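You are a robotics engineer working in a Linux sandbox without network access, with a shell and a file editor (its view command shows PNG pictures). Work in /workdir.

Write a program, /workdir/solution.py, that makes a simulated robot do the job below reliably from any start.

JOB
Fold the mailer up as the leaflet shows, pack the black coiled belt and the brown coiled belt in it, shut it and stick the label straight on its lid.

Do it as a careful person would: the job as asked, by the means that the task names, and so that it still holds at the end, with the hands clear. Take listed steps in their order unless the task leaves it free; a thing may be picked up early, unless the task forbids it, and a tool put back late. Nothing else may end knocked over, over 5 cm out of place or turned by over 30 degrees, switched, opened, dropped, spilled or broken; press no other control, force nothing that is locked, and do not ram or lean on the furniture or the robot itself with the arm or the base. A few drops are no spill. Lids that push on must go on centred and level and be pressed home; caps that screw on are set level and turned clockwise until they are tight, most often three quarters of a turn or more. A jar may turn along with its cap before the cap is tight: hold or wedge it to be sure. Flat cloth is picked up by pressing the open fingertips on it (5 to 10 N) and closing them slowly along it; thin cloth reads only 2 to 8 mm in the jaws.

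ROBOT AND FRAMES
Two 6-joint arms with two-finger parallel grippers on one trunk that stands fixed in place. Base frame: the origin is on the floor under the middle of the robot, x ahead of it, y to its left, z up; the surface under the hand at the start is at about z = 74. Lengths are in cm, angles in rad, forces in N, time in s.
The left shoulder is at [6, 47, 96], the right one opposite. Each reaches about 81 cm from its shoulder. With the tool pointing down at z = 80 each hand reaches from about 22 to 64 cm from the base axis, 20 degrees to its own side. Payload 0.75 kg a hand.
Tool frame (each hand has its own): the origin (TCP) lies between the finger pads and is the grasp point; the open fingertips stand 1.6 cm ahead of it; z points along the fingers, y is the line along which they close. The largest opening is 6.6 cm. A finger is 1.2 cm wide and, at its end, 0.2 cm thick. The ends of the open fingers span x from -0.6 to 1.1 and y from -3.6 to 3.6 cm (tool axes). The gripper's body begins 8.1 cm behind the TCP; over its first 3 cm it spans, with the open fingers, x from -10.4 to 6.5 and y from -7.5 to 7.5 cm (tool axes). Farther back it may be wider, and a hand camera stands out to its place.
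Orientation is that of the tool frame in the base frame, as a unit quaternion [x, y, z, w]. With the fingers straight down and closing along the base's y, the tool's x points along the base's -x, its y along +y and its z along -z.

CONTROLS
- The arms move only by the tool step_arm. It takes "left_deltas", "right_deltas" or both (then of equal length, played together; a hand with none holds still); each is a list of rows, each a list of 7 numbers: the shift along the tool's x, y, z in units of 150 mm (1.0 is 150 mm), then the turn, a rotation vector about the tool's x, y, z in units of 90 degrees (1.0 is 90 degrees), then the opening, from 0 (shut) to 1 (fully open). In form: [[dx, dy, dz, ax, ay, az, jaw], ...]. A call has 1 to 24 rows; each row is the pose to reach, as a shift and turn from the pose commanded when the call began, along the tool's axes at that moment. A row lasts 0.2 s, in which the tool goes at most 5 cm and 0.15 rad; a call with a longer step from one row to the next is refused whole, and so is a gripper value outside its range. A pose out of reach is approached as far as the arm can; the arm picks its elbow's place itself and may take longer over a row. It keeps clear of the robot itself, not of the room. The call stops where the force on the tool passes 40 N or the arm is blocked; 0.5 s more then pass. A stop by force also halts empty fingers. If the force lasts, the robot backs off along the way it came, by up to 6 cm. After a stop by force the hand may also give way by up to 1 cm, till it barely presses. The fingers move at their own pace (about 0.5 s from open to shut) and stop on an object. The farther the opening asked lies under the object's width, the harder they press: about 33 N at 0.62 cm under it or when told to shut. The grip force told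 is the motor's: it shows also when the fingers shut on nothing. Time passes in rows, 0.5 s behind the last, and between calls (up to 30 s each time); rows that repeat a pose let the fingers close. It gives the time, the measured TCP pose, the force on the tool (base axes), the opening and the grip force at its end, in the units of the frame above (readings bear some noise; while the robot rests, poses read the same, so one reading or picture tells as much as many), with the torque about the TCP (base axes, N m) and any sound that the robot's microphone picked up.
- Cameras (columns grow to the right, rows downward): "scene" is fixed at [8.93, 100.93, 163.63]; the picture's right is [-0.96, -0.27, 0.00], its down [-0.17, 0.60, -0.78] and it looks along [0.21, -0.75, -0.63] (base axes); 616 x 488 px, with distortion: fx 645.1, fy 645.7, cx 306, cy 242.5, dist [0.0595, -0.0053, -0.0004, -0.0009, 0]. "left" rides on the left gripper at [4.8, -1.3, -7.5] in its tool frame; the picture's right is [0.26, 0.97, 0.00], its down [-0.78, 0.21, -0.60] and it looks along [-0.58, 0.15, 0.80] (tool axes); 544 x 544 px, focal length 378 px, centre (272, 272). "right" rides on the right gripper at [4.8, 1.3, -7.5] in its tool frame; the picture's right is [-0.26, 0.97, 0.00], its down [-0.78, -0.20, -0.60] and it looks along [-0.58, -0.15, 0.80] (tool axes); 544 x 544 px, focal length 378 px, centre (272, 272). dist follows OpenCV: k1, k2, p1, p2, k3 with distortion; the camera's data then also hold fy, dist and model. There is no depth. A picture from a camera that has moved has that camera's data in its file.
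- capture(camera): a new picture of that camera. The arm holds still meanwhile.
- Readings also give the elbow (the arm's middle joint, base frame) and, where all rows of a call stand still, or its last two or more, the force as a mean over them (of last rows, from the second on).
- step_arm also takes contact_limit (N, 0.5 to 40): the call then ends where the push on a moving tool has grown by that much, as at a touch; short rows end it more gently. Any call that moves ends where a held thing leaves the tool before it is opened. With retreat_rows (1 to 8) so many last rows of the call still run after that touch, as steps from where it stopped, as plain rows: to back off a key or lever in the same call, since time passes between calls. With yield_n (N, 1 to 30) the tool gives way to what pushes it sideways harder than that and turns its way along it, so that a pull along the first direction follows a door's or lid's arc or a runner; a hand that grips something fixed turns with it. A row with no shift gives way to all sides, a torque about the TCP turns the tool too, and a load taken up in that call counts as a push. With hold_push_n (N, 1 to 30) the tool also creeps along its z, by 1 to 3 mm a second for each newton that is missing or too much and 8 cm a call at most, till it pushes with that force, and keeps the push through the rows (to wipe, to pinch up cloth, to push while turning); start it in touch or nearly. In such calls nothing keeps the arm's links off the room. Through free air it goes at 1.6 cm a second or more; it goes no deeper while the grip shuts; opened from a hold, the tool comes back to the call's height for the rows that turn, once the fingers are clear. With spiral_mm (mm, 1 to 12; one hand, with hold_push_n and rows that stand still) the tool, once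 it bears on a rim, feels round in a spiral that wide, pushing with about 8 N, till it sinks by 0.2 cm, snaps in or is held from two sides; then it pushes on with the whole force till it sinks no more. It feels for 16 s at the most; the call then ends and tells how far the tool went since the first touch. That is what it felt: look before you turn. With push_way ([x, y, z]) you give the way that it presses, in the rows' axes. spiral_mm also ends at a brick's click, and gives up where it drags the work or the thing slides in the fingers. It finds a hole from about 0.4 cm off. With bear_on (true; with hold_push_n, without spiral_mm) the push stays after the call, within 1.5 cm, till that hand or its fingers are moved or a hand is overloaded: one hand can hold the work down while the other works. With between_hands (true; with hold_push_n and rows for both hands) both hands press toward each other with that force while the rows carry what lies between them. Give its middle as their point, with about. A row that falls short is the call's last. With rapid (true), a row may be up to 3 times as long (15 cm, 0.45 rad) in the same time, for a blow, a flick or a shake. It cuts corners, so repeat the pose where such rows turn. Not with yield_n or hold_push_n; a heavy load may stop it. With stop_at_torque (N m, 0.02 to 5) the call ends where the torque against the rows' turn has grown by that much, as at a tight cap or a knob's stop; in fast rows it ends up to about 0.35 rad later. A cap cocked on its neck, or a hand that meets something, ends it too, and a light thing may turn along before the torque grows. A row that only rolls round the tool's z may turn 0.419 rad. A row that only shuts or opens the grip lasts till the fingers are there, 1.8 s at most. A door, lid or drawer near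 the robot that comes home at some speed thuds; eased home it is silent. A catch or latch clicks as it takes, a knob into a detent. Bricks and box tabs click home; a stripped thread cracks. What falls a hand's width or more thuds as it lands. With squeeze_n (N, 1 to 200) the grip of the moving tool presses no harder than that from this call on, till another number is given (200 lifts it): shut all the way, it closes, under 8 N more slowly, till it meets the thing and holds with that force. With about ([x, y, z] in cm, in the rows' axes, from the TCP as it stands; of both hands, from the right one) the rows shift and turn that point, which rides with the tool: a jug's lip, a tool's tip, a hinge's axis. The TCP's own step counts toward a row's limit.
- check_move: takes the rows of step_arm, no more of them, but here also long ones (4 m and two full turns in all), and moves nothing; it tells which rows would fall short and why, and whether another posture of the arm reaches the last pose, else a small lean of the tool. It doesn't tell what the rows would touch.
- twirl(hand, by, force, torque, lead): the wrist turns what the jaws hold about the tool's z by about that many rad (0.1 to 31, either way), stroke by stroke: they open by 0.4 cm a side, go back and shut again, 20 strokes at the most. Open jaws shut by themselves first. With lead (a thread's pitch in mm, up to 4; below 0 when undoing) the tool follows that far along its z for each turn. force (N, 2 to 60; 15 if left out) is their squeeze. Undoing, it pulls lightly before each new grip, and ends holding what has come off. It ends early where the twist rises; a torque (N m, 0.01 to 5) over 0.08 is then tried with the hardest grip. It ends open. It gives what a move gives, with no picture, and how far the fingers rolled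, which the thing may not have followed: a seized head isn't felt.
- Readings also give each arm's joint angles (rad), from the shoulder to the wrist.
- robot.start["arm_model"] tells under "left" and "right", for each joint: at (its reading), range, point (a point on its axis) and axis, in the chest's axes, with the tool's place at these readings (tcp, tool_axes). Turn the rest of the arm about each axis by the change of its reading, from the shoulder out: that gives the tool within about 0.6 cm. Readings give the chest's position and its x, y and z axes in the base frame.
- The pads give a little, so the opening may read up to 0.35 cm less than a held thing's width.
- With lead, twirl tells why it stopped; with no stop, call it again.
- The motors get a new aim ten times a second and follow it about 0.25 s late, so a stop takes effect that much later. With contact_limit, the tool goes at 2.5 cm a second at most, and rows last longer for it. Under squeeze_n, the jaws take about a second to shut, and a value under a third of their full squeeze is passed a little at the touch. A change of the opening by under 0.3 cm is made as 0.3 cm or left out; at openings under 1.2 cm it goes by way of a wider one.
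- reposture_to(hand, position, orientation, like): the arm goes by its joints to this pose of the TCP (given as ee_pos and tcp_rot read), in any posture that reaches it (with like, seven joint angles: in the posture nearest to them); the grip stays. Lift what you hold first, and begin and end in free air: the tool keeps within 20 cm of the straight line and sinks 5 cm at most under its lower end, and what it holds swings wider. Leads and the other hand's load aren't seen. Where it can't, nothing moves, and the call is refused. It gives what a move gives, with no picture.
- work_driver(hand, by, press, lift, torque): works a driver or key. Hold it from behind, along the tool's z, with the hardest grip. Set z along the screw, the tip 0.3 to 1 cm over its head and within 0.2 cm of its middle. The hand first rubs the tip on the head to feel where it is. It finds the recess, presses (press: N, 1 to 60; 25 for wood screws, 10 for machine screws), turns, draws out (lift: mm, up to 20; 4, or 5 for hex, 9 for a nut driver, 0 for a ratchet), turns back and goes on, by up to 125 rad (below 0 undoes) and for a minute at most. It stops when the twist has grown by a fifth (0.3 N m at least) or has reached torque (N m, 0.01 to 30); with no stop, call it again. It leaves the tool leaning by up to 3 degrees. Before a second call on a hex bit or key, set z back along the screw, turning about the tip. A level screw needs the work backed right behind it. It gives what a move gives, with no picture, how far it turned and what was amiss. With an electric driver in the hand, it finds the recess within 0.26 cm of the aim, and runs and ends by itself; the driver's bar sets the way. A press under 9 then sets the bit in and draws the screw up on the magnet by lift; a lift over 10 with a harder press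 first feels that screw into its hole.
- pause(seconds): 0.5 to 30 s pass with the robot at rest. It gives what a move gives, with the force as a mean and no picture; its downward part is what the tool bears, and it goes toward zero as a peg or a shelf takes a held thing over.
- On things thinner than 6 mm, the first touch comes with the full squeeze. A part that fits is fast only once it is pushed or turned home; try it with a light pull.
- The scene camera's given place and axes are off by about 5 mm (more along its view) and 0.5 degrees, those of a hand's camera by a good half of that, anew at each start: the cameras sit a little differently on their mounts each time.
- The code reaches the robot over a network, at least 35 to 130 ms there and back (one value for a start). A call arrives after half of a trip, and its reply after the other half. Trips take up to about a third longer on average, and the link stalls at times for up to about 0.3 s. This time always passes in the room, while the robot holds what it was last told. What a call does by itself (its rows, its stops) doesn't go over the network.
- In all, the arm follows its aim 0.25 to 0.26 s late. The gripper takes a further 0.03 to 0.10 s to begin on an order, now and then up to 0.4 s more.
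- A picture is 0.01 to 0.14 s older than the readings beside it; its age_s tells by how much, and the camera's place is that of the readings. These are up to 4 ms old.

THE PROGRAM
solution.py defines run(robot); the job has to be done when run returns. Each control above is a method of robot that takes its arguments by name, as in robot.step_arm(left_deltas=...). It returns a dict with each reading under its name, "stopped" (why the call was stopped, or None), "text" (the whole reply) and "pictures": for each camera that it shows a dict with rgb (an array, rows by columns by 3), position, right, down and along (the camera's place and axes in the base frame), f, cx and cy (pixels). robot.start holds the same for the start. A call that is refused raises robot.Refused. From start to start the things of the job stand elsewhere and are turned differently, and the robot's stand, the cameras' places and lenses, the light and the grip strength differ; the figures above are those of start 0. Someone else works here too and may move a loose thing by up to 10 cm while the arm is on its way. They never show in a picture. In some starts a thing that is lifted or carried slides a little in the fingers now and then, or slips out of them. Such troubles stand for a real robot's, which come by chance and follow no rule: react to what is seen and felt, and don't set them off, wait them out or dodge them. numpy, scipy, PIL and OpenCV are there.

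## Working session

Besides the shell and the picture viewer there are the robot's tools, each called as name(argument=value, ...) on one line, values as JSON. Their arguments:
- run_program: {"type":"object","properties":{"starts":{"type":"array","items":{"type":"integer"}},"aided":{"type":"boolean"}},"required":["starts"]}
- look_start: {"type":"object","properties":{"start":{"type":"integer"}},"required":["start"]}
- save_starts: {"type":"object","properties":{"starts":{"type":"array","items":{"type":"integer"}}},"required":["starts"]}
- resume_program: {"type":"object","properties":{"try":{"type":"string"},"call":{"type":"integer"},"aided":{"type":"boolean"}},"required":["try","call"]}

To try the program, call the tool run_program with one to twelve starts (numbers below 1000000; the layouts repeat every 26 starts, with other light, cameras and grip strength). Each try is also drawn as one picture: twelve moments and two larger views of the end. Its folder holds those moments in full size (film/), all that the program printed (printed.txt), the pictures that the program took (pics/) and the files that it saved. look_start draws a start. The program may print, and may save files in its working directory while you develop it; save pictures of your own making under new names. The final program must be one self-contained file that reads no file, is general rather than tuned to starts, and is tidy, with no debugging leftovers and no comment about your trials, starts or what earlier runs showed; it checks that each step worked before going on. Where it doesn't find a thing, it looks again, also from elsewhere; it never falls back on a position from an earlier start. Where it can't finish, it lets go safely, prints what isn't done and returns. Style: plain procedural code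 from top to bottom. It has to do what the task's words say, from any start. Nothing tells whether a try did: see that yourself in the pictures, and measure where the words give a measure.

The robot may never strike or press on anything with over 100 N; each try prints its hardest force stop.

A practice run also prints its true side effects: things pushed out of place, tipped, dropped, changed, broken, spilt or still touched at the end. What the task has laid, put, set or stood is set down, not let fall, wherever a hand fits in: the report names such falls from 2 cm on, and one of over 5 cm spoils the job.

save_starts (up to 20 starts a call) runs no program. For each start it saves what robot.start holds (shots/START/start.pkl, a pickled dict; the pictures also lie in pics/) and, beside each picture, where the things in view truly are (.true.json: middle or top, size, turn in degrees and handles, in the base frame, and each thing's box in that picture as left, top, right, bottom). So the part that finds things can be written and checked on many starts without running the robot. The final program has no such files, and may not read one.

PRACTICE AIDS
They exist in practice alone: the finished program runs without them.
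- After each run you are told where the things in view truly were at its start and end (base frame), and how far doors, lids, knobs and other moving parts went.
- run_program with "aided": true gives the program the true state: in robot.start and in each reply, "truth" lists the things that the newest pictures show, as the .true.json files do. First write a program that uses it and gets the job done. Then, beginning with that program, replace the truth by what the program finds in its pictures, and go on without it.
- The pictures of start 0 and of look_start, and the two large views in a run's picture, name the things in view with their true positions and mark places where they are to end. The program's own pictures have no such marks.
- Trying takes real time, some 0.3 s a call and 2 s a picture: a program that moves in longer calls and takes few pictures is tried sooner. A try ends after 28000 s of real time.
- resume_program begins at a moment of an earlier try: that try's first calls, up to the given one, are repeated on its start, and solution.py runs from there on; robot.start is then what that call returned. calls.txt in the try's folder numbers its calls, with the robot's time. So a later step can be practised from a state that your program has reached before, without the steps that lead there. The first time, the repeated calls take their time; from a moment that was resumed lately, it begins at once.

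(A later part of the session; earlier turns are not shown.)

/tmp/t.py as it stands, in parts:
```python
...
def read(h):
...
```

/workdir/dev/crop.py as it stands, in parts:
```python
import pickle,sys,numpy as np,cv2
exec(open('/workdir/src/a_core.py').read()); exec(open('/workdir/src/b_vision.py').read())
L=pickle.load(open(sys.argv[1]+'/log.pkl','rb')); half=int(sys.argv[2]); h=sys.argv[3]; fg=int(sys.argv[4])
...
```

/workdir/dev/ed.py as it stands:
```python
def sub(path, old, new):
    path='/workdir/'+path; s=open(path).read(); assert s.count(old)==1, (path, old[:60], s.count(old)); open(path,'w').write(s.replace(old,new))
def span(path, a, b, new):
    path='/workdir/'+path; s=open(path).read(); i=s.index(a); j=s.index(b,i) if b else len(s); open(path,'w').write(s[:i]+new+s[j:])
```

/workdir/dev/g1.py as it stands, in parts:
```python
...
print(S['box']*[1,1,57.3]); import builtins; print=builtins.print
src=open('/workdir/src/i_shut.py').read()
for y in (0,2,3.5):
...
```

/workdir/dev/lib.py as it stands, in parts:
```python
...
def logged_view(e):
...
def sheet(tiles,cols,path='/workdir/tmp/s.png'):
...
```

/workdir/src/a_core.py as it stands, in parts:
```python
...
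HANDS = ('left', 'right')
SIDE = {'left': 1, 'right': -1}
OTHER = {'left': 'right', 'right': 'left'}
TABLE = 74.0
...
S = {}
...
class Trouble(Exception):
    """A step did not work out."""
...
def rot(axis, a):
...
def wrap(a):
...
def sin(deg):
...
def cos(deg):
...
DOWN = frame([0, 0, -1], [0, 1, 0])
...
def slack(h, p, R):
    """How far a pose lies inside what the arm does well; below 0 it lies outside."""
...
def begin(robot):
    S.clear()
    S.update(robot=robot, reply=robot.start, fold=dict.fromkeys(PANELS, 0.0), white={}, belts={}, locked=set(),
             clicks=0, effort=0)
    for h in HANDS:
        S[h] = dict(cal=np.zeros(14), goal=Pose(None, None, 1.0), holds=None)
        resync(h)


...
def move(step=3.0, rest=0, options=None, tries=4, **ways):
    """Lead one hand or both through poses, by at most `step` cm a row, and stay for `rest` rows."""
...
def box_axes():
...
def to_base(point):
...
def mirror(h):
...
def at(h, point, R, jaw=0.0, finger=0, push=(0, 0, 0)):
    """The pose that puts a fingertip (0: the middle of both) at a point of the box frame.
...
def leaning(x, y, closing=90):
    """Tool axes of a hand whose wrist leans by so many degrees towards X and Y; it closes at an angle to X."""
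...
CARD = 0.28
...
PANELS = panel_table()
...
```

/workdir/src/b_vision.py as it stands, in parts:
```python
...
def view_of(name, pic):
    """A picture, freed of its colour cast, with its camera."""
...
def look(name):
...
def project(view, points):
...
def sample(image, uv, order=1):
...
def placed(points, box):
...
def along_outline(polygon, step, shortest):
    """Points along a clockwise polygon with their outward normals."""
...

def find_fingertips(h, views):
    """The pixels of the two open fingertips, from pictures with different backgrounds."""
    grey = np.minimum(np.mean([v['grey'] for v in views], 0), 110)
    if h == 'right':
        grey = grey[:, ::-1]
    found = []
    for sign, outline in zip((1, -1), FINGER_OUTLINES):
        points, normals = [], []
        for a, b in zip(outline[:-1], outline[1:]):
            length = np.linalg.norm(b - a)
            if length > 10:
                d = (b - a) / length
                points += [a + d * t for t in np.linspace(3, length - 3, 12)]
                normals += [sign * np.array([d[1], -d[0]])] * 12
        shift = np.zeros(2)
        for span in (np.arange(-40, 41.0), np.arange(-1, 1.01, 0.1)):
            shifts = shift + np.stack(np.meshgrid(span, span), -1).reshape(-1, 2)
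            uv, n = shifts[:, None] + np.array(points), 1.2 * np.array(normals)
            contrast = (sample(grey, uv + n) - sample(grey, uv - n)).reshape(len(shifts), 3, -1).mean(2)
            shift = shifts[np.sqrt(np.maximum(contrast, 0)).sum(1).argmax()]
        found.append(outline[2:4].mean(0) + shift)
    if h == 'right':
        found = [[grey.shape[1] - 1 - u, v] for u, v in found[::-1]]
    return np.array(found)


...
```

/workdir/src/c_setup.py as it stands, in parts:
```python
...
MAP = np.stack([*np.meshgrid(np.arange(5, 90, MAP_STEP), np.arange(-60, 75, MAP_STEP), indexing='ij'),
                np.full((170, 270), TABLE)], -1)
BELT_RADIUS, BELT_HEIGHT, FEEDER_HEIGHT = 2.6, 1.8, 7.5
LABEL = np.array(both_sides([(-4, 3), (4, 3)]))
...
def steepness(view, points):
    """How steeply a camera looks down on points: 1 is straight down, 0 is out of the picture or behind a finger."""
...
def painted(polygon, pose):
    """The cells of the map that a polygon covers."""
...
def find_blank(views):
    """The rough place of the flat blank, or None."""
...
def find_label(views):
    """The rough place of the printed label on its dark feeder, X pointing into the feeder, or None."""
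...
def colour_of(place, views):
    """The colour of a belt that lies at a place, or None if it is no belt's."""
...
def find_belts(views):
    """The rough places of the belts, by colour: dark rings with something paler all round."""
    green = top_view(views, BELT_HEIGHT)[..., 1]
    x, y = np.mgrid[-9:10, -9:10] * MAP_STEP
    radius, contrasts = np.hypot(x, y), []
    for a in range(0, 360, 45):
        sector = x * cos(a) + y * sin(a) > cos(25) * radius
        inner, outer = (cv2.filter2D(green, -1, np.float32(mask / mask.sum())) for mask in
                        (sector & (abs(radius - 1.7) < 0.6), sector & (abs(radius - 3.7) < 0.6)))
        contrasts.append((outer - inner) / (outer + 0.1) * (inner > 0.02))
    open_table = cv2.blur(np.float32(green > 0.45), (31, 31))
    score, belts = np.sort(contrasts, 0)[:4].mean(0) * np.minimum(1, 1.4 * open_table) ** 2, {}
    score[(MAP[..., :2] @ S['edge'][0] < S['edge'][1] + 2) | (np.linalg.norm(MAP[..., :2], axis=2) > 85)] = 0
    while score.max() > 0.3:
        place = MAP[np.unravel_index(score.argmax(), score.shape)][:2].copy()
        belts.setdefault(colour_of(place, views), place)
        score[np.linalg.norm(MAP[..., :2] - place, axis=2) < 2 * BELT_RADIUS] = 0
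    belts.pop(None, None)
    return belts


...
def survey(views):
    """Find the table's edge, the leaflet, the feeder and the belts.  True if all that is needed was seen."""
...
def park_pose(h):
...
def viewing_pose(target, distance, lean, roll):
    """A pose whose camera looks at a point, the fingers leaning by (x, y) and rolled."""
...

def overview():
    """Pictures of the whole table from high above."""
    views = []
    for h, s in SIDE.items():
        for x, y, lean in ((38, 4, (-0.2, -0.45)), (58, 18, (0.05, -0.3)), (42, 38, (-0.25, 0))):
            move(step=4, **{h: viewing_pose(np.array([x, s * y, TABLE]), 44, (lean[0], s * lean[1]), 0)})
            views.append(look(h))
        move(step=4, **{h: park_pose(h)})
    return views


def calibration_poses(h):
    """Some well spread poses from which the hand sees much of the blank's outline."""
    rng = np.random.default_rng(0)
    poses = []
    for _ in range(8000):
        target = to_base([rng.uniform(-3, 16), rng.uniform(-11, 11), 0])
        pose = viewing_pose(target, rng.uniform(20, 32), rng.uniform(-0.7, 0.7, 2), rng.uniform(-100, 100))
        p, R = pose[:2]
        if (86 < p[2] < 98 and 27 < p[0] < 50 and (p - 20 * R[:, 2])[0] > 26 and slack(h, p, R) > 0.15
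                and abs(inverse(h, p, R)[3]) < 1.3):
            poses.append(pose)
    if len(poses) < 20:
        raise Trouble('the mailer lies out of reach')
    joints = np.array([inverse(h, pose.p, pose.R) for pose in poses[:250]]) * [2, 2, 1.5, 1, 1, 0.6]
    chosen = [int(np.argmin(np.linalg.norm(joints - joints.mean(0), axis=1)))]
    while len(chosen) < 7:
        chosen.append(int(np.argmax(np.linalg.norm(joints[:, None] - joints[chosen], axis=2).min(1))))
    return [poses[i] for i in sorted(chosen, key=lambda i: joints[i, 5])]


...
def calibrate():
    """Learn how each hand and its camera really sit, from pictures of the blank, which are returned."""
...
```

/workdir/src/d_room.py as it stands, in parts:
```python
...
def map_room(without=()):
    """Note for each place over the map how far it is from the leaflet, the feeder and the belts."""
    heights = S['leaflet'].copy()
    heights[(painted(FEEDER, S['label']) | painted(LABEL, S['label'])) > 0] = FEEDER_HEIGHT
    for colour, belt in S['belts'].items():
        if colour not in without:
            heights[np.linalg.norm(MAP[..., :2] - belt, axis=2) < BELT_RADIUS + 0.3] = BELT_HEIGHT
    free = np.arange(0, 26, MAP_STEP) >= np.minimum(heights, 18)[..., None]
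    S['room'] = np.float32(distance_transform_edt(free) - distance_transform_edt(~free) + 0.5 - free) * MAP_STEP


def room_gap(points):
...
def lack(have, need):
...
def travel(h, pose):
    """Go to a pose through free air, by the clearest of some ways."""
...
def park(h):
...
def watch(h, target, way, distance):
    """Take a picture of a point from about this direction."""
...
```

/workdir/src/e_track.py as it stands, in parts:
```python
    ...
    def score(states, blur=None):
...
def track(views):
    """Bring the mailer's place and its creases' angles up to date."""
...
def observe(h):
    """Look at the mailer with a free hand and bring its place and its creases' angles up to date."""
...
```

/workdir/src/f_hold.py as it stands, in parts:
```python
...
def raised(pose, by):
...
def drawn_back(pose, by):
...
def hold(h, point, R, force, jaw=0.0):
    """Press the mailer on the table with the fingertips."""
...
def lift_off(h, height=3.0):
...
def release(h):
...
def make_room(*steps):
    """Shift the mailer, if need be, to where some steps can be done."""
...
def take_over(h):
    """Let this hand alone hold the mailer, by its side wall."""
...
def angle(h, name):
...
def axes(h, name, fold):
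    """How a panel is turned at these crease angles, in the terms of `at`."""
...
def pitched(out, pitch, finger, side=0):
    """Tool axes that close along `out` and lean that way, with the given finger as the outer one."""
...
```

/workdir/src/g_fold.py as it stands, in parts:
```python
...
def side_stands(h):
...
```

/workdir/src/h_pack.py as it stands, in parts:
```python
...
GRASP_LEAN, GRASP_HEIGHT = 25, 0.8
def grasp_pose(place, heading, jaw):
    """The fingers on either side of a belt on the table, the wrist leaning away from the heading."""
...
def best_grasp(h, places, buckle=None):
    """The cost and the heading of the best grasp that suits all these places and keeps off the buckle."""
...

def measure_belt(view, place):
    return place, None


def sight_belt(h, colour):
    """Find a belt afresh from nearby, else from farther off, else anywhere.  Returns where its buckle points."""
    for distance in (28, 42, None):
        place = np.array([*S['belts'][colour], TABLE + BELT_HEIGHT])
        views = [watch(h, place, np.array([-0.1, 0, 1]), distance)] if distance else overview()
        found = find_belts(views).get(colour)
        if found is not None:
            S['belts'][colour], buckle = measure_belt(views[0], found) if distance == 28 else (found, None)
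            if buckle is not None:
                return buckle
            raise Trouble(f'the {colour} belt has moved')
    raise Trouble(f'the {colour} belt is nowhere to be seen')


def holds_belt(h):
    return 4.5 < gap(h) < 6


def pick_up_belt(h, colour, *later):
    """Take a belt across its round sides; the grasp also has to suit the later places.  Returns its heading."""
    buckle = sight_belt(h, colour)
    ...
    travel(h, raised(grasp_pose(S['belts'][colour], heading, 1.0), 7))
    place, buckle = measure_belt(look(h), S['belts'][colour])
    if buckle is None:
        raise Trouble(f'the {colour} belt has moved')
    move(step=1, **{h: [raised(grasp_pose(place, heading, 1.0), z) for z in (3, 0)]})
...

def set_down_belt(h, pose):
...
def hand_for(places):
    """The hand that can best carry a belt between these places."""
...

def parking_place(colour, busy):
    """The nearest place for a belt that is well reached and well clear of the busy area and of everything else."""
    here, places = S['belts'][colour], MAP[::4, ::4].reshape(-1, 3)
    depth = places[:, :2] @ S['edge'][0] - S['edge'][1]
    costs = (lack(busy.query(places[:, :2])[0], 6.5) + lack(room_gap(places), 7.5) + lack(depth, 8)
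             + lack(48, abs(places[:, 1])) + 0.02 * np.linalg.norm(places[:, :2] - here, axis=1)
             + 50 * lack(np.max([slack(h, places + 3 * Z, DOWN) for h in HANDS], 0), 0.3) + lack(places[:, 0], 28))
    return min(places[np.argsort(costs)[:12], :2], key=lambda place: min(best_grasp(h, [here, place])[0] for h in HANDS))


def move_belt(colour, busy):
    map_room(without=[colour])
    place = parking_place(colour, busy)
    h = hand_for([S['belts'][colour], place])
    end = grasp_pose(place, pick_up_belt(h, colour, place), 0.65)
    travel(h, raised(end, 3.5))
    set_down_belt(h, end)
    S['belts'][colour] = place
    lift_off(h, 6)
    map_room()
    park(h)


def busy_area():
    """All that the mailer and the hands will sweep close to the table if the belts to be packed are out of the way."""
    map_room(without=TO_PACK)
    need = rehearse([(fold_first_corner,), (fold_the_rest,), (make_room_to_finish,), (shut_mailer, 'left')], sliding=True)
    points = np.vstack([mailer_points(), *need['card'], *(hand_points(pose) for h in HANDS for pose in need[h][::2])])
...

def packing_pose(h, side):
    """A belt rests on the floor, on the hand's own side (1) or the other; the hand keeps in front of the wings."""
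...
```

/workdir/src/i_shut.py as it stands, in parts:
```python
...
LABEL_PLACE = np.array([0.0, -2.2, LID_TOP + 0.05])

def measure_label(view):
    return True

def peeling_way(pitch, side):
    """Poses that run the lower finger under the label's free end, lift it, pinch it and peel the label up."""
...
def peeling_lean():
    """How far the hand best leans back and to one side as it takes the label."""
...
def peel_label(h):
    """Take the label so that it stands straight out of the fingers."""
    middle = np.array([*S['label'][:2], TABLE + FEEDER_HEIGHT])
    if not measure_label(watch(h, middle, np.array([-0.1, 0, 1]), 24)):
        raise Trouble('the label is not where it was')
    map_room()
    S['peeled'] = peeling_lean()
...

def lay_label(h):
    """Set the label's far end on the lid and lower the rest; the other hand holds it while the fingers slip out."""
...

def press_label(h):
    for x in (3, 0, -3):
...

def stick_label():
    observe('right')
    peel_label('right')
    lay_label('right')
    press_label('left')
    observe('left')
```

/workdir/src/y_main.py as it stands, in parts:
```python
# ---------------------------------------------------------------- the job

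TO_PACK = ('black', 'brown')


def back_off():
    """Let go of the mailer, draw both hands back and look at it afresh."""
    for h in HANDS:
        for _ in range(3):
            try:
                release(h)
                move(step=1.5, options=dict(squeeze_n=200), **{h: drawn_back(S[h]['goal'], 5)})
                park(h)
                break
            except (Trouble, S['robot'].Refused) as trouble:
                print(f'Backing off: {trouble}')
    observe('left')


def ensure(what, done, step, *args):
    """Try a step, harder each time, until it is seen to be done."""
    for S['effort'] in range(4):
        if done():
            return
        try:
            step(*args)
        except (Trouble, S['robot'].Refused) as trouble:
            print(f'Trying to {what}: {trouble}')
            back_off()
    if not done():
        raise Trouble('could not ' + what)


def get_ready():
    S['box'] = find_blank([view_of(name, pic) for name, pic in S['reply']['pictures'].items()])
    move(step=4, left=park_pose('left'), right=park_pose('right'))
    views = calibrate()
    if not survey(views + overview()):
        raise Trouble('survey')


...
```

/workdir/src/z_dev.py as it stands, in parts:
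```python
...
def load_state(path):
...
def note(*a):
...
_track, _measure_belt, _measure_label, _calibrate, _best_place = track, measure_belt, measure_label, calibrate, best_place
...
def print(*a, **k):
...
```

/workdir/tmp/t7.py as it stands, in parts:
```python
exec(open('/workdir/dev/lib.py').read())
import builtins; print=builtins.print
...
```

View /workdir/tmp/s.png

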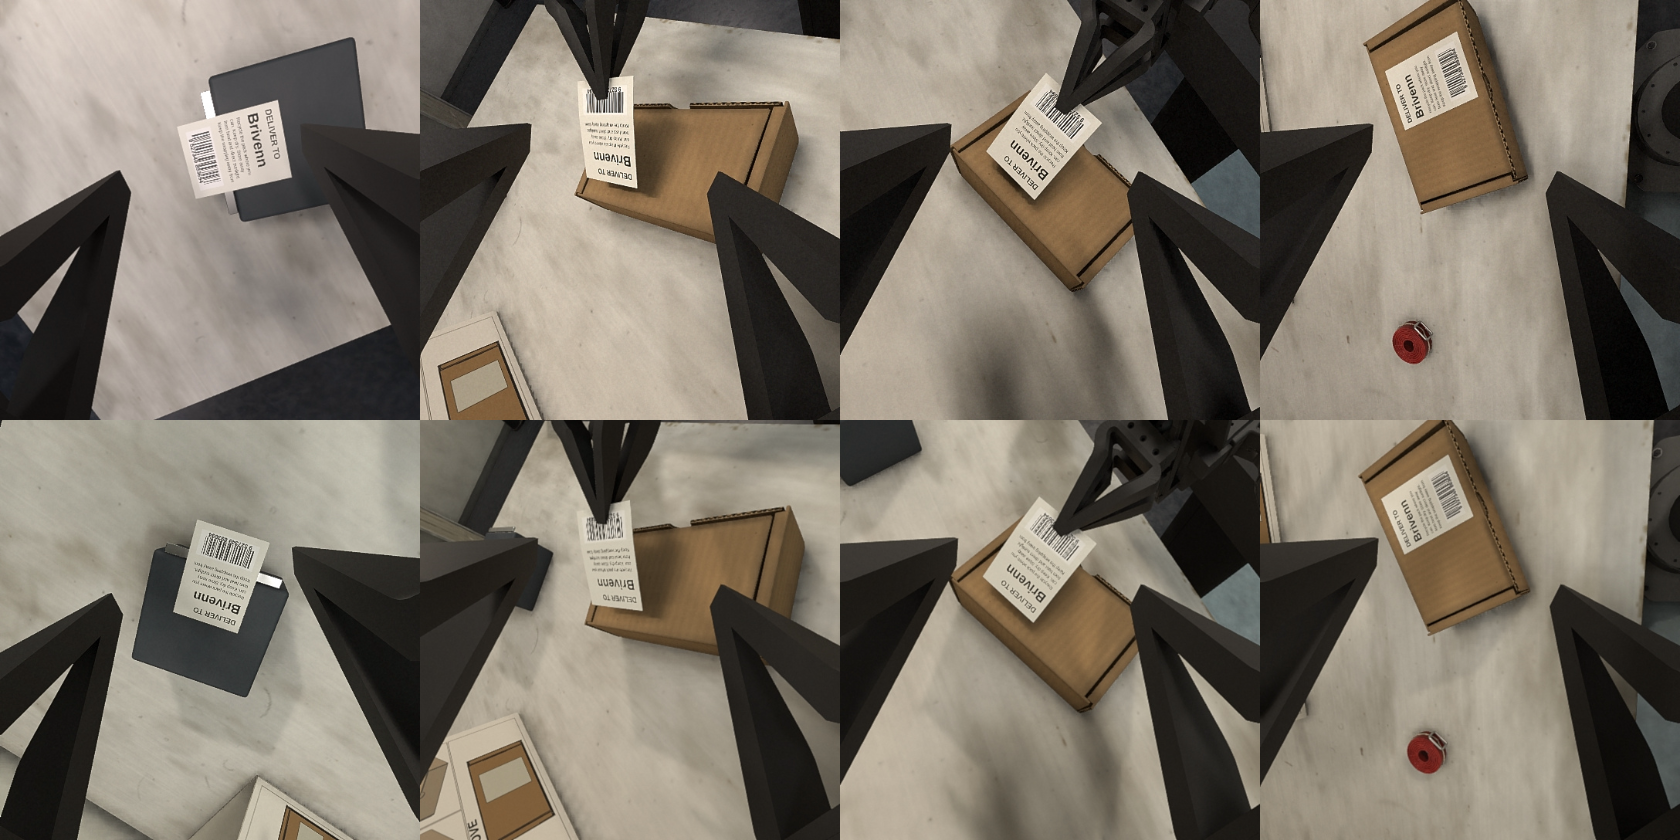

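```bash
cd /workdir && python3 - <<'E'
import sys; sys.path.insert(0,'/workdir/dev')
from ed import *
sub('src/b_vision.py','def find_fingertips(h, views):','''def fit_outline(views, rim, outward, origin, axes, ranges):
    """Move an outline within ranges (x, y, z and twist in its own axes) to where pictures are paler inside than outside.

    Returns the move, and how well the outline shows there, up to 1.
    """
    grid = np.stack(np.meshgrid(*[np.linspace(-r, r, 9) if r else [0] for r in ranges]), -1).reshape(-1, 4)
    best = np.zeros(4)
    for size in (1, 0.4, 0.15, 0.05):
        moves, margin = best + size * grid, max(0.13, size * ranges[0] / 5)
        turns = Rotation.from_rotvec(moves[:, 3:] * Z).as_matrix().transpose(0, 2, 1)
        sides = [((rim + side * margin * outward) @ turns + moves[:, None, :3]) @ axes.T + origin for side in (-1, 1)]
        contrasts = [np.subtract(*[np.log(sample(view['rgb'][..., 2], project(view, side)) + 15) for side in sides])
                     for view in views]
        shows = np.tanh(3 * np.array(contrasts)).mean((0, 2))
        best = moves[shows.argmax()]
    return best, shows.max()


def find_fingertips(h, views):''')
span('src/h_pack.py','def measure_belt(view, place):','def sight_belt','''def measure_belt(view, place):
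    """Where a belt lies exactly, if it is near a place, else None."""
    outward = np.array([[cos(a), sin(a), 0] for a in range(0, 360, 8)])
    far = outward[:, :2] @ (place - view['place'][:2]) > 0
    rim = BELT_RADIUS * outward + np.where(far, BELT_HEIGHT, 0.2)[:, None] * Z
    shift, shows = fit_outline([view], rim, -outward, [*place, TABLE], np.eye(3), (2, 2, 0, 0))
    return place + shift[:2] if shows > 0.55 else None


def find_buckle(view, place):
    """The way in which a belt's buckle, a straight bar beside the coil, points."""
    bar = np.stack([*np.meshgrid(np.arange(2.68, 3.2, 0.06), np.arange(-1.2, 1.3, 0.1)), np.full((25, 9), 1.6)], -1)

    def straightness(heading):
        strips = sample(view['grey'], project(view, placed(bar, [*place, np.radians(heading)])))
        return abs(np.median(np.diff(np.log(strips + 15), axis=1), 0)).sum()
    return max(range(0, 360, 3), key=straightness)


''')
E
cat > tmp/t8.py <<'E'
exec(open('/workdir/dev/lib.py').read())
import builtins; print=builtins.print
_fo=fit_outline
def fit_outline(*a):
    global last; last=_fo(*a); return last
D=[];H=[];SH=[]
for r,e,t in pickle.load(open('tmp/belts.pkl','rb')):
    v=logged_view(e); p=measure_belt(v,np.array(e['belt'])); SH.append(last[1])
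    if p is None: print('none',r,e['call'],last); continue
    y=np.radians(t['yaw']); c=np.array(t['centre'][:2])-0.22*np.array([np.cos(y),np.sin(y)])
    f=sorted(glob.glob(r+'/s*.pkl'),key=os.path.getsize)[-1]; g=pickle.load(open(f,'rb'))['gauge'][:2] if os.path.getsize(f) else 0
    D.append(p-c-g); b=find_buckle(v,p); st=steepness(v,np.array([[*p,TABLE]]))[0]
    if 'sight' in e['tag']: H.append(np.degrees(wrap(np.radians(b)-y)))
    # false positives: same picture, 6 cm off
    measure_belt(v,p+[5,3]); SH[-1]=(SH[-1],last[1])
print(np.mean(D,0),np.std(D,0),np.abs(D).max(0)); print(np.round(H).astype(int)); SH=np.array([s for s in SH if type(s)==tuple]); print(np.sort(SH[:,0])[:8],np.sort(SH[:,1])[-5:])
E
python3 tmp/t8.py
```

```text
Traceback (most recent call last):
  File "/workdir/tmp/t8.py", line 8, in <module>
    v=logged_view(e); p=measure_belt(v,np.array(e['belt'])); SH.append(last[1])
                        ~~~~~~~~~~~~^^^^^^^^^^^^^^^^^^^^^^^
  File "/workdir/src/z_dev.py", line 116, in measure_belt
    LOG[-1]['belt'] = place
    ~~~^^^^
IndexError: list index out of range
```

```bash
cd /workdir && sed -i 's/p=measure_belt(/p=_measure_belt(/; s/^    measure_belt(/    _measure_belt(/' tmp/t8.py && python3 tmp/t8.py
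```

```text
none runs/080_start129 68 (array([-1.62, -1.1 ,  0.  ,  0.  ]), np.float32(0.13333322))
none runs/080_start129 115 (array([-1.62, -2.  ,  0.  ,  0.  ]), np.float32(0.1333325))
[-0.1  -0.03] [0.3  0.26] [1.12 0.85]
[   0    0   -2    0    0   -3   -1   -2   -1    2    0    2    1    0   -3    0 -178    0   -1    1    1    1   -2   -3  134   -2   -1   -2    0   -3   -1
   -2   -2    2   -2 -139  138  141  156]
[0.68 0.68 0.72 0.73 0.73 0.75 0.76 0.77] [0.3  0.3  0.31 0.34 0.34]
```

```bash
cd /workdir && cat > tmp/t9.py <<'E'
exec(open('/workdir/dev/lib.py').read())
import builtins; print=builtins.print
def fb(view, place, k, z, x0):
    bar = np.stack([*np.meshgrid(np.arange(x0, 3.2, 0.06), np.arange(-1.2, 1.3, 0.1))], -1); bar=np.dstack([bar,np.full(bar.shape[:2],z)])
    arc = bar - bar[...,1:2]**2/5.2*X
    def s(b,heading):
        strips = sample(view['grey'], project(view, placed(b, [*place, np.radians(heading)])))
        return abs(np.median(np.diff(np.log(strips + 15), axis=1), 0)).sum()
    return max(range(0, 360, 3), key=lambda h:s(bar,h)-k*s(arc,h))
B=[]
for r,e,t in pickle.load(open('tmp/belts.pkl','rb')):
    if 'sight' not in e['tag']: continue
    v=logged_view(e); p=_measure_belt(v,np.array(e['belt'])); B.append((v,p,t['yaw']))
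print(np.round([np.degrees(np.arccos(steepness(v,np.array([[*p,TABLE]]))[0])) for v,p,_ in B]))
for k,z,x0 in ((0,1.6,2.68),(0.7,1.6,2.68),(1,1.6,2.68),(1,1.6,2.75),(1,1.75,2.68),(1.3,1.7,2.62)):
    H=np.array([(fb(v,p,k,z,x0)-y+90)%180-90 for v,p,y in B]); print(k,z,x0,np.flatnonzero(abs(H)>10),H[abs(H)>10])
E
python3 tmp/t9.py; cat tmp/r2.log; ls tmp/r2.pkl
```

```text
[10.  7.  7.  6.  6.  7.  6. 11.  6.  5.  5.  6.  6.  6.  6.  6. 21.  5.  5. 11.  5.  5.  6.  7. 10. 10.  4.  5.  6.  6.  4.  5.  6. 11.  5. 15. 45. 49. 51.]
0 1.6 2.68 [24 35 36 37 38] [-46.  41. -42. -39. -24.]
0.7 1.6 2.68 [12 35 36 37] [-38.  41. -36. -27.]
1 1.6 2.68 [ 3  8 11 12 14 17 21 22 34 35 36 37 38] [-33. -88.  47. -71. -57.  75. -20.  76. -68. -46. -36. -27. -90.]
1 1.6 2.75 [ 1  3  4  8  9 11 12 14 16 17 22 28 30 31 35 36 37 38] [-42. -33.  87. -88. -37.  74. -20. -27.  17.  84. -20.  18.  86.  79. -43. -33.  69. -90.]
1 1.75 2.68 [ 3  8  9 11 12 14 16 17 21 22 34 35 36 37] [-33. -88. -37.  47. -74. -57.  17.  81. -20.  76. -68. -43. -33. -21.]
1.3 1.7 2.62 [ 8  9 11 12 14 16 17 21 22 23 32 33 34 36 37 38] [-52. -70.  47. -74. -57. -58.  60. -83. -32. -45. -41. -40. -44. -33. -18. -75.]ls: cannot access 'tmp/r2.pkl': No such file or directory
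```

```bash
cd /workdir && python3 - <<'E'
import sys; sys.path.insert(0,'/workdir/dev')
from ed import *
span('src/h_pack.py','    def straightness(heading):','def sight_belt','''    def contrast(shape, heading):
        strips = sample(view['grey'], project(view, placed(shape, [*place, np.radians(heading)])))
        return abs(np.median(np.diff(np.log(strips + 15), axis=1), 0)).sum()
    arc = bar - bar[..., 1:2] ** 2 / (2 * BELT_RADIUS) * X
    return max(range(0, 360, 3), key=lambda heading: contrast(bar, heading) - 0.4 * contrast(arc, heading))


''')
E
cat > tmp/t10.py <<'E'
exec(open('/workdir/dev/lib.py').read())
import builtins; print=builtins.print
class Rb: n=0
S.update(robot=Rb()); load_state('runs/080_start129/s78.pkl')
print(S['belts'],S['box'],S['edge'],S['label'])
busy=busy_area(); map_room(without=['black'])
print({c:busy.query(b)[0] for c,b in S['belts'].items()})
here=S['belts']['black']; place=parking_place('black',busy); print(place,[(h,best_grasp(h,[here,place]),best_grasp(h,[here])) for h in HANDS])
im=np.zeros((170,270,3),np.uint8); im[...,0]=np.clip(S['leaflet']*20,0,255); im[...,1]=(S['room'][...,0]<0.5)*150
d=busy.query(MAP[...,:2])[0]; im[...,2]=(d<1)*200+(d<4.2)*55
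for p in (here,place): cv2.circle(im,(int((p[1]+60)*2),int((p[0]-5)*2)),5,(255,255,255),1)
for k,h in enumerate(HANDS):
    sl=slack(h,MAP+3*Z,DOWN); im[abs(sl-0.3)<0.015]=(255,255,0)
sheet([cv2.resize(im,None,fx=2.5,fy=2.5)],1)
E
python3 tmp/t10.py
```

```text
{'black': array([59.6 , 16.97]), 'brown': array([ 47., -48.]), 'red': array([69.5, 11. ])} [38.1  -0.53 -0.99] (array([ 0.71, -0.71]), np.float64(17.0)) [ 35.5  -31.5   -0.73]Traceback (most recent call last):
  File "/workdir/src/y_main.py", line 26, in ensure
    step(*args)
    ~~~~^^^^^^^
  File "/workdir/src/g_fold.py", line 231, in build_side
    do(h, hold_for_side, roll_side_wall, lambda: side_stands(h))
    ~~^^^^^^^^^^^^^^^^^^^^^^^^^^^^^^^^^^^^^^^^^^^^^^^^^^^^^^^^^^
  File "/workdir/src/f_hold.py", line 237, in do
    step(h)
    ~~~~^^^
  File "/workdir/src/g_fold.py", line 189, in roll_side_wall
    note('squeezed', gap(h), tip(h))
                     ~~~^^^
  File "/workdir/src/a_core.py", line 254, in gap
    return S['reply'][h + '_finger_gap']
           ~^^^^^^^^^
KeyError: 'reply'

During handling of the above exception, another exception occurred:

Traceback (most recent call last):
  File "/workdir/src/y_main.py", line 26, in ensure
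    step(*args)
    ~~~~^^^^^^^
  File "/workdir/src/g_fold.py", line 37, in raise_back_wall
    make_room((hold_back_wall, OTHER[h]), (pick_up_back_wall, h))
    ~~~~~~~~~^^^^^^^^^^^^^^^^^^^^^^^^^^^^^^^^^^^^^^^^^^^^^^^^^^^^
  File "/workdir/src/f_hold.py", line 109, in make_room
    place = best_place(steps, [(fold_the_rest if S['locked'] else fold_first_corner,)])[1]
            ~~~~~~~~~~^^^^^^^^^^^^^^^^^^^^^^^^^^^^^^^^^^^^^^^^^^^^^^^^^^^^^^^^^^^^^^^^^
  File "/workdir/src/z_dev.py", line 127, in best_place
    c, new = _best_place(steps, later)
             ~~~~~~~~~~~^^^^^^^^^^^^^^
  File "/workdir/src/d_room.py", line 179, in best_place
    ahead = place_cost([*steps, *later]) if later else now
            ~~~~~~~~~~^^^^^^^^^^^^^^^^^^
  File "/workdir/src/d_room.py", line 163, in place_cost
    need = rehearse(steps)
  File "/workdir/src/d_room.py", line 134, in rehearse
    step(*args)
    ~~~~^^^^^^^
  File "/workdir/src/y_main.py", line 56, in fold_first_corner
    lock_side('left')
    ~~~~~~~~~^^^^^^^^
  File "/workdir/src/y_main.py", line 49, in lock_side
    ensure(f'lock the {h} wall', lambda: h in S['locked'] and side_stands(h), build_side, h)
    ~~~~~~^^^^^^^^^^^^^^^^^^^^^^^^^^^^^^^^^^^^^^^^^^^^^^^^^^^^^^^^^^^^^^^^^^^^^^^^^^^^^^^^^^
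  File "/workdir/src/y_main.py", line 27, in ensure
    except (Trouble, S['robot'].Refused) as trouble:
                     ^^^^^^^^^^^^^^^^^^
AttributeError: 'Rb' object has no attribute 'Refused'

During handling of the above exception, another exception occurred:

Traceback (most recent call last):
  File "/workdir/tmp/t10.py", line 6, in <module>
    busy=busy_area(); map_room(without=['black'])
  File "/workdir/src/h_pack.py", line 128, in busy_area
    need = rehearse([(fold_first_corner,), (fold_the_rest,), (make_room_to_finish,), (shut_mailer, 'left')], sliding=True)
  File "/workdir/src/d_room.py", line 134, in rehearse
    step(*args)
    ~~~~^^^^^^^
  File "/workdir/src/y_main.py", line 53, in fold_first_corner
    ensure('raise the back wall', lambda: S['fold']['back'] > 35, raise_back_wall)
    ~~~~~~^^^^^^^^^^^^^^^^^^^^^^^^^^^^^^^^^^^^^^^^^^^^^^^^^^^^^^^^^^^^^^^^^^^^^^^^
  File "/workdir/src/y_main.py", line 27, in ensure
    except (Trouble, S['robot'].Refused) as trouble:
                     ^^^^^^^^^^^^^^^^^^
AttributeError: 'Rb' object has no attribute 'Refused'
```

View /workdir/tmp/s.png

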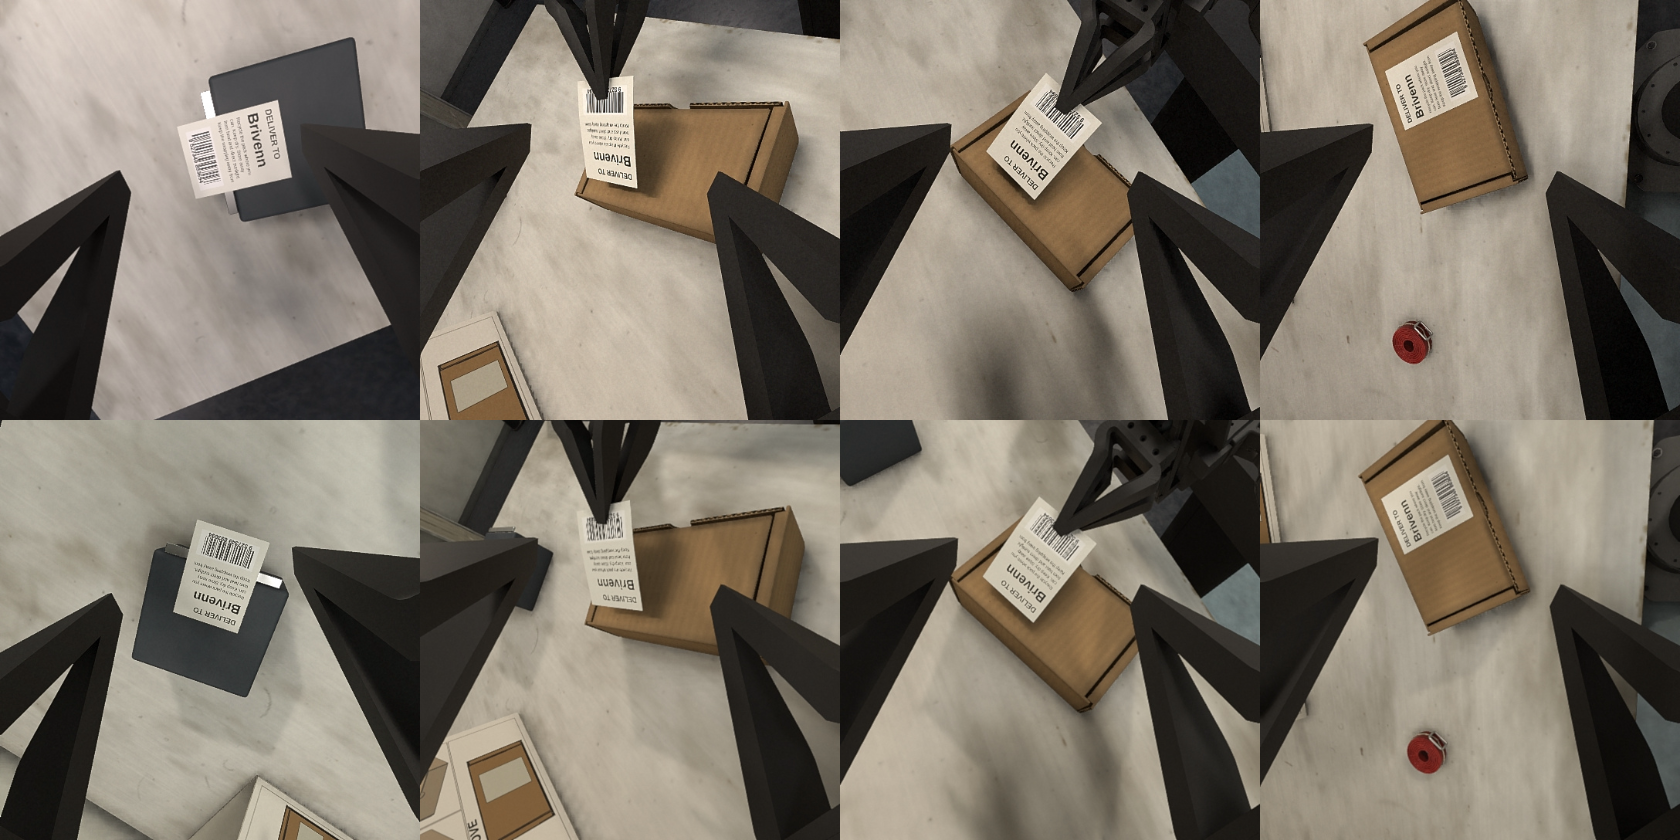

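```bash
cd /workdir && cat >> dev/lib.py <<'E'

class FakeRobot:
    n=0; start={}
    class Refused(Exception): pass
def offline(path):
    S.update(robot=FakeRobot(),reply={'left_finger_gap':0.8,'right_finger_gap':0.8}); load_state(path)
E
sed -i 's/^class Rb: n=0//; s/^S.update(robot=Rb()); load_state/offline/' tmp/t10.py && python3 tmp/t10.py 2>&1 | tail -4 && python3 dev/trstat.py r2 10 26 | cut -c1-170
```

```text
{'black': array([59.6 , 16.97]), 'brown': array([ 47., -48.]), 'red': array([69.5, 11. ])} [38.1  -0.53 -0.99] (array([ 0.71, -0.71]), np.float64(17.0)) [ 35.5  -31.5   -0.73]
{'black': 2.902669674725244, 'brown': 21.299252874654886, 'red': 10.550478888748126}
[ 31. -46.] [('left', (np.float64(25512.982881821063), -70), (np.float64(0.12870458919219024), -10)), ('right', (np.float64(7691.792273361867), 50), (np.float64(7691.792273361867), 50))]Traceback (most recent call last):
  File "/workdir/dev/trstat.py", line 2, in <module>
    R=pickle.load(open('/workdir/tmp/%s.pkl'%sys.argv[1],'rb')); thr=float(sys.argv[2]) if len(sys.argv)>2 else 12
                  ~~~~^^^^^^^^^^^^^^^^^^^^^^^^^^^^^^^^^^^^^^^^
FileNotFoundError: [Errno 2] No such file or directory: '/workdir/tmp/r2.pkl'
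```

```bash
cd /workdir && cat tmp/r2.log; pgrep -f trall | wc -l; sleep 200; python3 dev/trstat.py r2 10 30 2>&1 | cut -c1-170
```

```text
3
Traceback (most recent call last):
  File "/workdir/dev/trstat.py", line 2, in <module>
    R=pickle.load(open('/workdir/tmp/%s.pkl'%sys.argv[1],'rb')); thr=float(sys.argv[2]) if len(sys.argv)>2 else 12
                  ~~~~^^^^^^^^^^^^^^^^^^^^^^^^^^^^^^^^^^^^^^^^
FileNotFoundError: [Errno 2] No such file or directory: '/workdir/tmp/r2.pkl'
```

```bash
cd /workdir && python3 - <<'E'
import sys; sys.path.insert(0,'/workdir/dev')
from ed import *
p='src/h_pack.py'
span(p,'def parking_place(colour, busy):','def busy_area():','''def parking_place(colour, busy):
    """The nearest place for a belt that is well reached and well clear of the busy area and of everything else."""
    map_room(without=[colour])
    here = S['belts'][colour]
    h, places = hand_for([here]), np.vstack([[*here, TABLE], MAP[::4, ::4].reshape(-1, 3)])
    depth = places[:, :2] @ S['edge'][0] - S['edge'][1]
    costs = (lack(busy.query(places[:, :2])[0], 6.5) + lack(room_gap(places), 7.5) + lack(depth, 8)
             + lack(48, abs(places[:, 1])) + 0.02 * np.linalg.norm(places[:, :2] - here, axis=1) + lack(places[:, 0], 28))
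    costs[1:] += 4 + 100 * lack(slack(h, places[1:] + 3 * Z, DOWN), 0.3)
    best = min(np.argsort(costs)[:12], key=lambda k: costs[k] + best_grasp(h, [here, places[k, :2]])[0])
    map_room()
    return places[best, :2]


def move_belt(colour, place):
    map_room(without=[colour])
    h = hand_for([S['belts'][colour], place])
    end = grasp_pose(place, pick_up_belt(h, colour, place), 0.65)
    travel(h, raised(end, 3.5))
    set_down_belt(h, end)
    S['belts'][colour] = place
    lift_off(h, 6)
    map_room()
    park(h)


''')
span(p,'def sight_belt(h, colour):','def holds_belt','''def sight_belt(h, colour):
    """Find a belt afresh from nearby, else from farther off, else anywhere.  Returns where its buckle points."""
    was = S['belts'][colour]
    for distance in (28, 42, None):
        target = np.array([*was, TABLE + BELT_HEIGHT])
        views = [watch(h, target, np.array([-0.1, 0, 1]), distance)] if distance else overview(S['effort'])
        found = find_belts(views).get(colour)
        if found is not None:
            place = measure_belt(views[0], found) if distance == 28 else None
            S['belts'][colour] = found if place is None else place
            if place is None or np.linalg.norm(place - was) > 4:
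                raise Trouble(f'the {colour} belt has moved')
            return find_buckle(views[0], place)
    raise Trouble(f'the {colour} belt is nowhere to be seen')


''')
sub(p,"""    place, buckle = measure_belt(look(h), S['belts'][colour])
    if buckle is None:
""","""    place = measure_belt(look(h), S['belts'][colour])
    if place is None:
""")
span(p,'def packing_pose(h, side):',None,'''def packing_pose(h, y):
    """A belt rests on the floor, so far to the left; the hand keeps in front of the wings."""
    y = y * SIDE[h]
    return at(h, [1.3, y, CARD + GRASP_HEIGHT + 0.3], leaning(-GRASP_LEAN - 1, -2.9 * y, -90), 0.65)


def lower_into_mailer(h, y):
    pose = packing_pose(h, y)
    travel(h, raised(drawn_back(pose, 6), 3))
    move(step=1, **{h: [drawn_back(pose, 6), drawn_back(pose, 1.5)]})


def belts_inside(view):
    """The belts that a picture shows in the open mailer, each with how far to the left it lies."""
    places = np.mgrid[-2:2.6:0.75, -5.5:5.6:0.5, :1].reshape(3, -1).T
    found = np.array([colour_of(to_base(place), [view]) for place in places])
    return {colour: np.median(places[found == colour, 1]) for colour in TO_PACK if (found == colour).sum() > 4}


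def look_inside(h):
    S['inside'] = belts_inside(observe(h)[0])
    note('inside', S['inside'])
    park(h)


def pack_belt(colour):
    if S['effort']:
        look_inside('left')
    if colour not in S['inside']:
        h = hand_for([S['belts'][colour]])
        first = next(iter(S['inside'].values()), -3.1 * SIDE[h])
        y = -np.copysign(np.clip(6.2 - abs(first), 3.1, 4.2), first)
        pick_up_belt(h, colour)
        lower_into_mailer(h, y)
        set_down_belt(h, packing_pose(h, y))
        out = drawn_back(S[h]['goal'], 6)
        move(step=1, **{h: [out, raised(out, 2)]})
        look_inside(h)


''')
sub('src/d_room.py',"        if colour not in without:","        if colour not in without and colour not in S['inside']:")
sub('src/a_core.py',"belts={}, locked=set(),\n             clicks=0, effort=0)","belts={}, inside={},\n             locked=set(), clicks=0, effort=0)")
p='src/c_setup.py'
sub(p,"""    score[(MAP[..., :2] @ S['edge'][0] < S['edge'][1] + 2) | (np.linalg.norm(MAP[..., :2], axis=2) > 85)] = 0
""","""    score[(MAP[..., :2] @ S['edge'][0] < S['edge'][1] + 2) | (np.linalg.norm(MAP[..., :2], axis=2) > 85)] = 0
    score[painted(np.array(PANELS['floor'][3]), S['box']) > 0] = 0
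""")
span(p,'def overview():','def calibration_poses','''def overview(attempt):
    """Pictures of the whole table from high above, from other places at each attempt."""
    views, (ahead, aside) = [], [(0, 0), (5, 5), (-4, 8), (4, -4)][attempt]
    for h, s in SIDE.items():
        for x, y, lean in ((38, 4, (-0.2, -0.45)), (58, 18, (0.05, -0.3)), (42, 38, (-0.25, 0))):
            target = np.array([x + ahead, s * (y + aside), TABLE])
            move(step=4, **{h: viewing_pose(target, 44, (lean[0], s * lean[1]), 0)})
            views.append(look(h))
        move(step=4, **{h: park_pose(h)})
    return views


''')
sub(p,"    rng = np.random.default_rng(0)\n","    rng = np.random.default_rng(S['effort'])\n")
p='src/i_shut.py'
span(p,'def measure_label(view):','def peeling_way','''def fit_label(views, middle, axes, ranges):
    """The shift and twist, within ranges, at which pictures show the label; None if they do not."""
    rim, outward = along_outline(LABEL, 0.5, 1)
    offset, shows = fit_outline(views, rim * [1, 1, 0], outward, middle, axes, ranges)
    note('label', offset * [1, 1, 1, 57.3], shows)
    return offset if shows > 0.35 else None


def sight_label(h):
    """Find the label on its feeder afresh from nearby, else anywhere."""
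    middle, axes = np.array([*S['label'][:2], TABLE + FEEDER_HEIGHT]), rot(2, S['label'][2])
    offset = fit_label([watch(h, middle, np.array([-0.1, 0, 1]), 24)], middle, axes, (2.4, 2.4, 0, 0.2))
    if offset is None:
        found = find_label(overview(S['effort']))
        S['label'] = S['label'] if found is None else found
        raise Trouble('the label is not where it was')
    S['label'] = S['label'] + [*(axes @ offset[:3])[:2], offset[3]]


''')
sub(p,"""    middle = np.array([*S['label'][:2], TABLE + FEEDER_HEIGHT])
    if not measure_label(watch(h, middle, np.array([-0.1, 0, 1]), 24)):
        raise Trouble('the label is not where it was')
""","""    sight_label(h)
""")
span(p,'def lay_label(h):','def press_label','''def sight_held_label(h):
    """Look at the mailer and at the label that the other hand holds over it; returns the label's offset."""
    middle = to_base(LABEL_PLACE + 4.65 * Z + 0.4 * X)
    views = [watch(h, middle, box_axes() @ way, 24) for way in ([0.3, 0.75, 0.6], [0.35, 0.35, 0.87])]
    track(views)
    offset = fit_label(views, to_base(LABEL_PLACE + 4.65 * Z + 0.4 * X), box_axes() @ rot(1, np.radians(35)),
                       (2, 2, 1.2, 0.5))
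    if offset is None:
        S[OTHER[h]]['holds'] = None
        raise Trouble('the label is not in the fingers')
    return offset


def lay_label(h):
    """Set the label's far end on the lid and lower the rest; the other hand holds it while the fingers slip out."""
    R, far = pitched(-X, 60, -1, -(S.get('peeled') or peeling_lean())[1]), mirror(h) @ LABEL_PLACE + 4.1 * X
    along = across = twist = 0

    def laying(a, up=0, jaw=0, back=0):
        slope = rot(1, np.radians(a))
        untwist = slope @ rot(2, -twist) @ slope.T
        point = far - 4 * slope[:, 0] - untwist @ slope @ [2.8 + along, across, 0]
        return at(h, point + up * Z - back * X, untwist @ R, jaw, -1)
    travel(h, laying(30, 2.5))
    if 'rehearsal' not in S:
        along, across, _, twist = sight_held_label(OTHER[h]) * [1, SIDE[h], 1, SIDE[h]]
    move(step=0.4, **{h: [laying(30, 2.5), laying(30, -0.1), laying(20), laying(12), laying(6)]})
    hold(OTHER[h], LABEL_PLACE + 2.5 * X, leaning(10, 38, 0), 10)
    move(rest=1, **{h: laying(6, 0, 0.25)})
    S[h]['holds'], S['laid'] = None, True
    move(step=0.4, **{h: [laying(6, 0, 0.25, 1.5), laying(6, 0.8, 0.25, 3.5), laying(6, 3, 0.25, 4.5)]})
    release(OTHER[h])
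    park(h)


''')
span(p,'def stick_label():',None,'''def stick_label():
    if not S['laid']:
        if S['right']['holds'] != 'label':
            observe('right')
            peel_label('right')
        lay_label('right')
    press_label('left')
    offset = fit_label(observe('left'), to_base(LABEL_PLACE - 0.15 * Z), box_axes(), (2, 2, 0, 0.3))
    if offset is None or abs(offset[3]) > 0.15:
        raise Trouble('the label does not lie straight on the lid')
    S['stuck'] = True


''')
sub('src/a_core.py',"locked=set(), clicks=0, effort=0)","locked=set(), laid=False, stuck=False, clicks=0, effort=0)")
open('/workdir/src/y_main.py','w').write('''# ---------------------------------------------------------------- the job

TO_PACK = ('black', 'brown')


def clear_hands():
    """Let go of the mailer and of a belt, and draw both hands back."""
    for h in HANDS:
        for _ in range(3):
            try:
                release(h)
                move(step=1.5, options=dict(squeeze_n=200), **{h: drawn_back(S[h]['goal'], 5)})
                park(h)
                break
            except (Trouble, S['robot'].Refused) as trouble:
                print(f'Backing off: {trouble}')


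def ensure(what, done, step, *args):
    """Try a step, harder each time, until it is seen to be done."""
    for S['effort'] in range(4):
        if done():
            return
        try:
            if S['effort'] and 'room' in S:
                clear_hands()
                observe('left')
                observe('right') if S['right']['holds'] != 'label' else None
            if not done():
                step(*args)
        except (Trouble, S['robot'].Refused) as trouble:
            print(f'Trying to {what}: {trouble}')
    if not done():
        raise Trouble('could not ' + what)


def look_around():
    move(step=4, left=park_pose('left'), right=park_pose('right'))
    start = [view_of(name, pic) for name, pic in S['robot'].start['pictures'].items()]
    S['box'] = find_blank(overview(S['effort']) if S['effort'] else start)
    if S['box'] is None:
        raise Trouble('the flat mailer is not seen')
    if not survey(calibrate() + overview(S['effort'])):
        raise Trouble('the label or a belt is not seen')
    map_room()


def get_ready():
    ensure('find the things', lambda: 'room' in S, look_around)
    busy = busy_area()
    for colour in sorted(TO_PACK, key=lambda colour: -busy.query(S['belts'][colour])[0]):
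        place = parking_place(colour, busy)
        ensure(f'put the {colour} belt aside', lambda: np.linalg.norm(S['belts'][colour] - place) < 1
               or busy.query(S['belts'][colour])[0] > 4.2, move_belt, colour, place)
    observe('left')


def lock_side(h):
    ensure(f'lock the {h} wall', lambda: h in S['locked'] and side_stands(h), build_side, h)


def fold_first_corner():
    ensure('raise the back wall', lambda: S['fold']['back'] > 35, raise_back_wall)
    ensure('stand the front wall up', lambda: S['fold']['front'] > 81 - 2 * S['effort'], stand_front_wall, 'left')
    ensure('stand the back wall up', lambda: S['fold']['back'] > 75, stand_back_wall, 'left')
    lock_side('left')


def fold_the_rest():
    lock_side('right')
    for h in HANDS[::-1]:
        ensure(f'fold the {h} wing', lambda: angle(h, 'tuck') > 52 and angle(h, 'wing') > 86, fold_lid_flaps, h)


def fold_mailer():
    fold_first_corner()
    fold_the_rest()


def make_room_to_finish():
    take_over('right')
    make_room((release, 'right'), (lower_into_mailer, 'left', 3.1), (lower_into_mailer, 'left', -3.1),
              (shut_mailer, 'left'), (lay_label, 'right'), (press_label, 'left'))
    release('right')
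    park('right')
    observe('left')
    S['placed'] = True


def pack_belts():
    ensure('make room for packing', lambda: 'placed' in S, make_room_to_finish)
    for colour in TO_PACK:
        ensure(f'pack the {colour} belt', lambda: colour in S['inside'], pack_belt, colour)


def shut_lid():
    ensure('shut the lid', lambda: S['fold']['lid'] > 86 and S['fold']['tuck'] > 75, shut_mailer, 'left')


def label_lid():
    ensure('stick the label on', lambda: S['stuck'], stick_label)


def run(robot):
    begin(robot)
    steps = [('finding the things', get_ready), ('folding the mailer', fold_mailer), ('packing the belts', pack_belts),
             ('shutting the lid', shut_lid), ('sticking the label on', label_lid)]
    try:
        while steps:
            steps[0][1]()
            steps.pop(0)
    except (Trouble, robot.Refused) as trouble:
        print(f'Giving up: {trouble}.  Not done: {", ".join(what for what, _ in steps)}.')
    clear_hands()


''')
E
python3 dev/trstat.py r2 10 30 2>&1 | cut -c1-170
```

```text
Traceback (most recent call last):
  File "/workdir/dev/trstat.py", line 1, in <module>
    exec(open('/workdir/dev/tr.py').read())
    ~~~~^^^^^^^^^^^^^^^^^^^^^^^^^^^^^^^^^^^
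  File "<string>", line 1, in <module>
  File "<string>", line 3, in <module>
  File "/workdir/src/z_dev.py", line 91, in <module>
    _track, _measure_belt, _measure_label, _calibrate, _best_place = track, measure_belt, measure_label, calibrate, best_place
                                                                                          ^^^^^^^^^^^^^
NameError: name 'measure_label' is not defined
```

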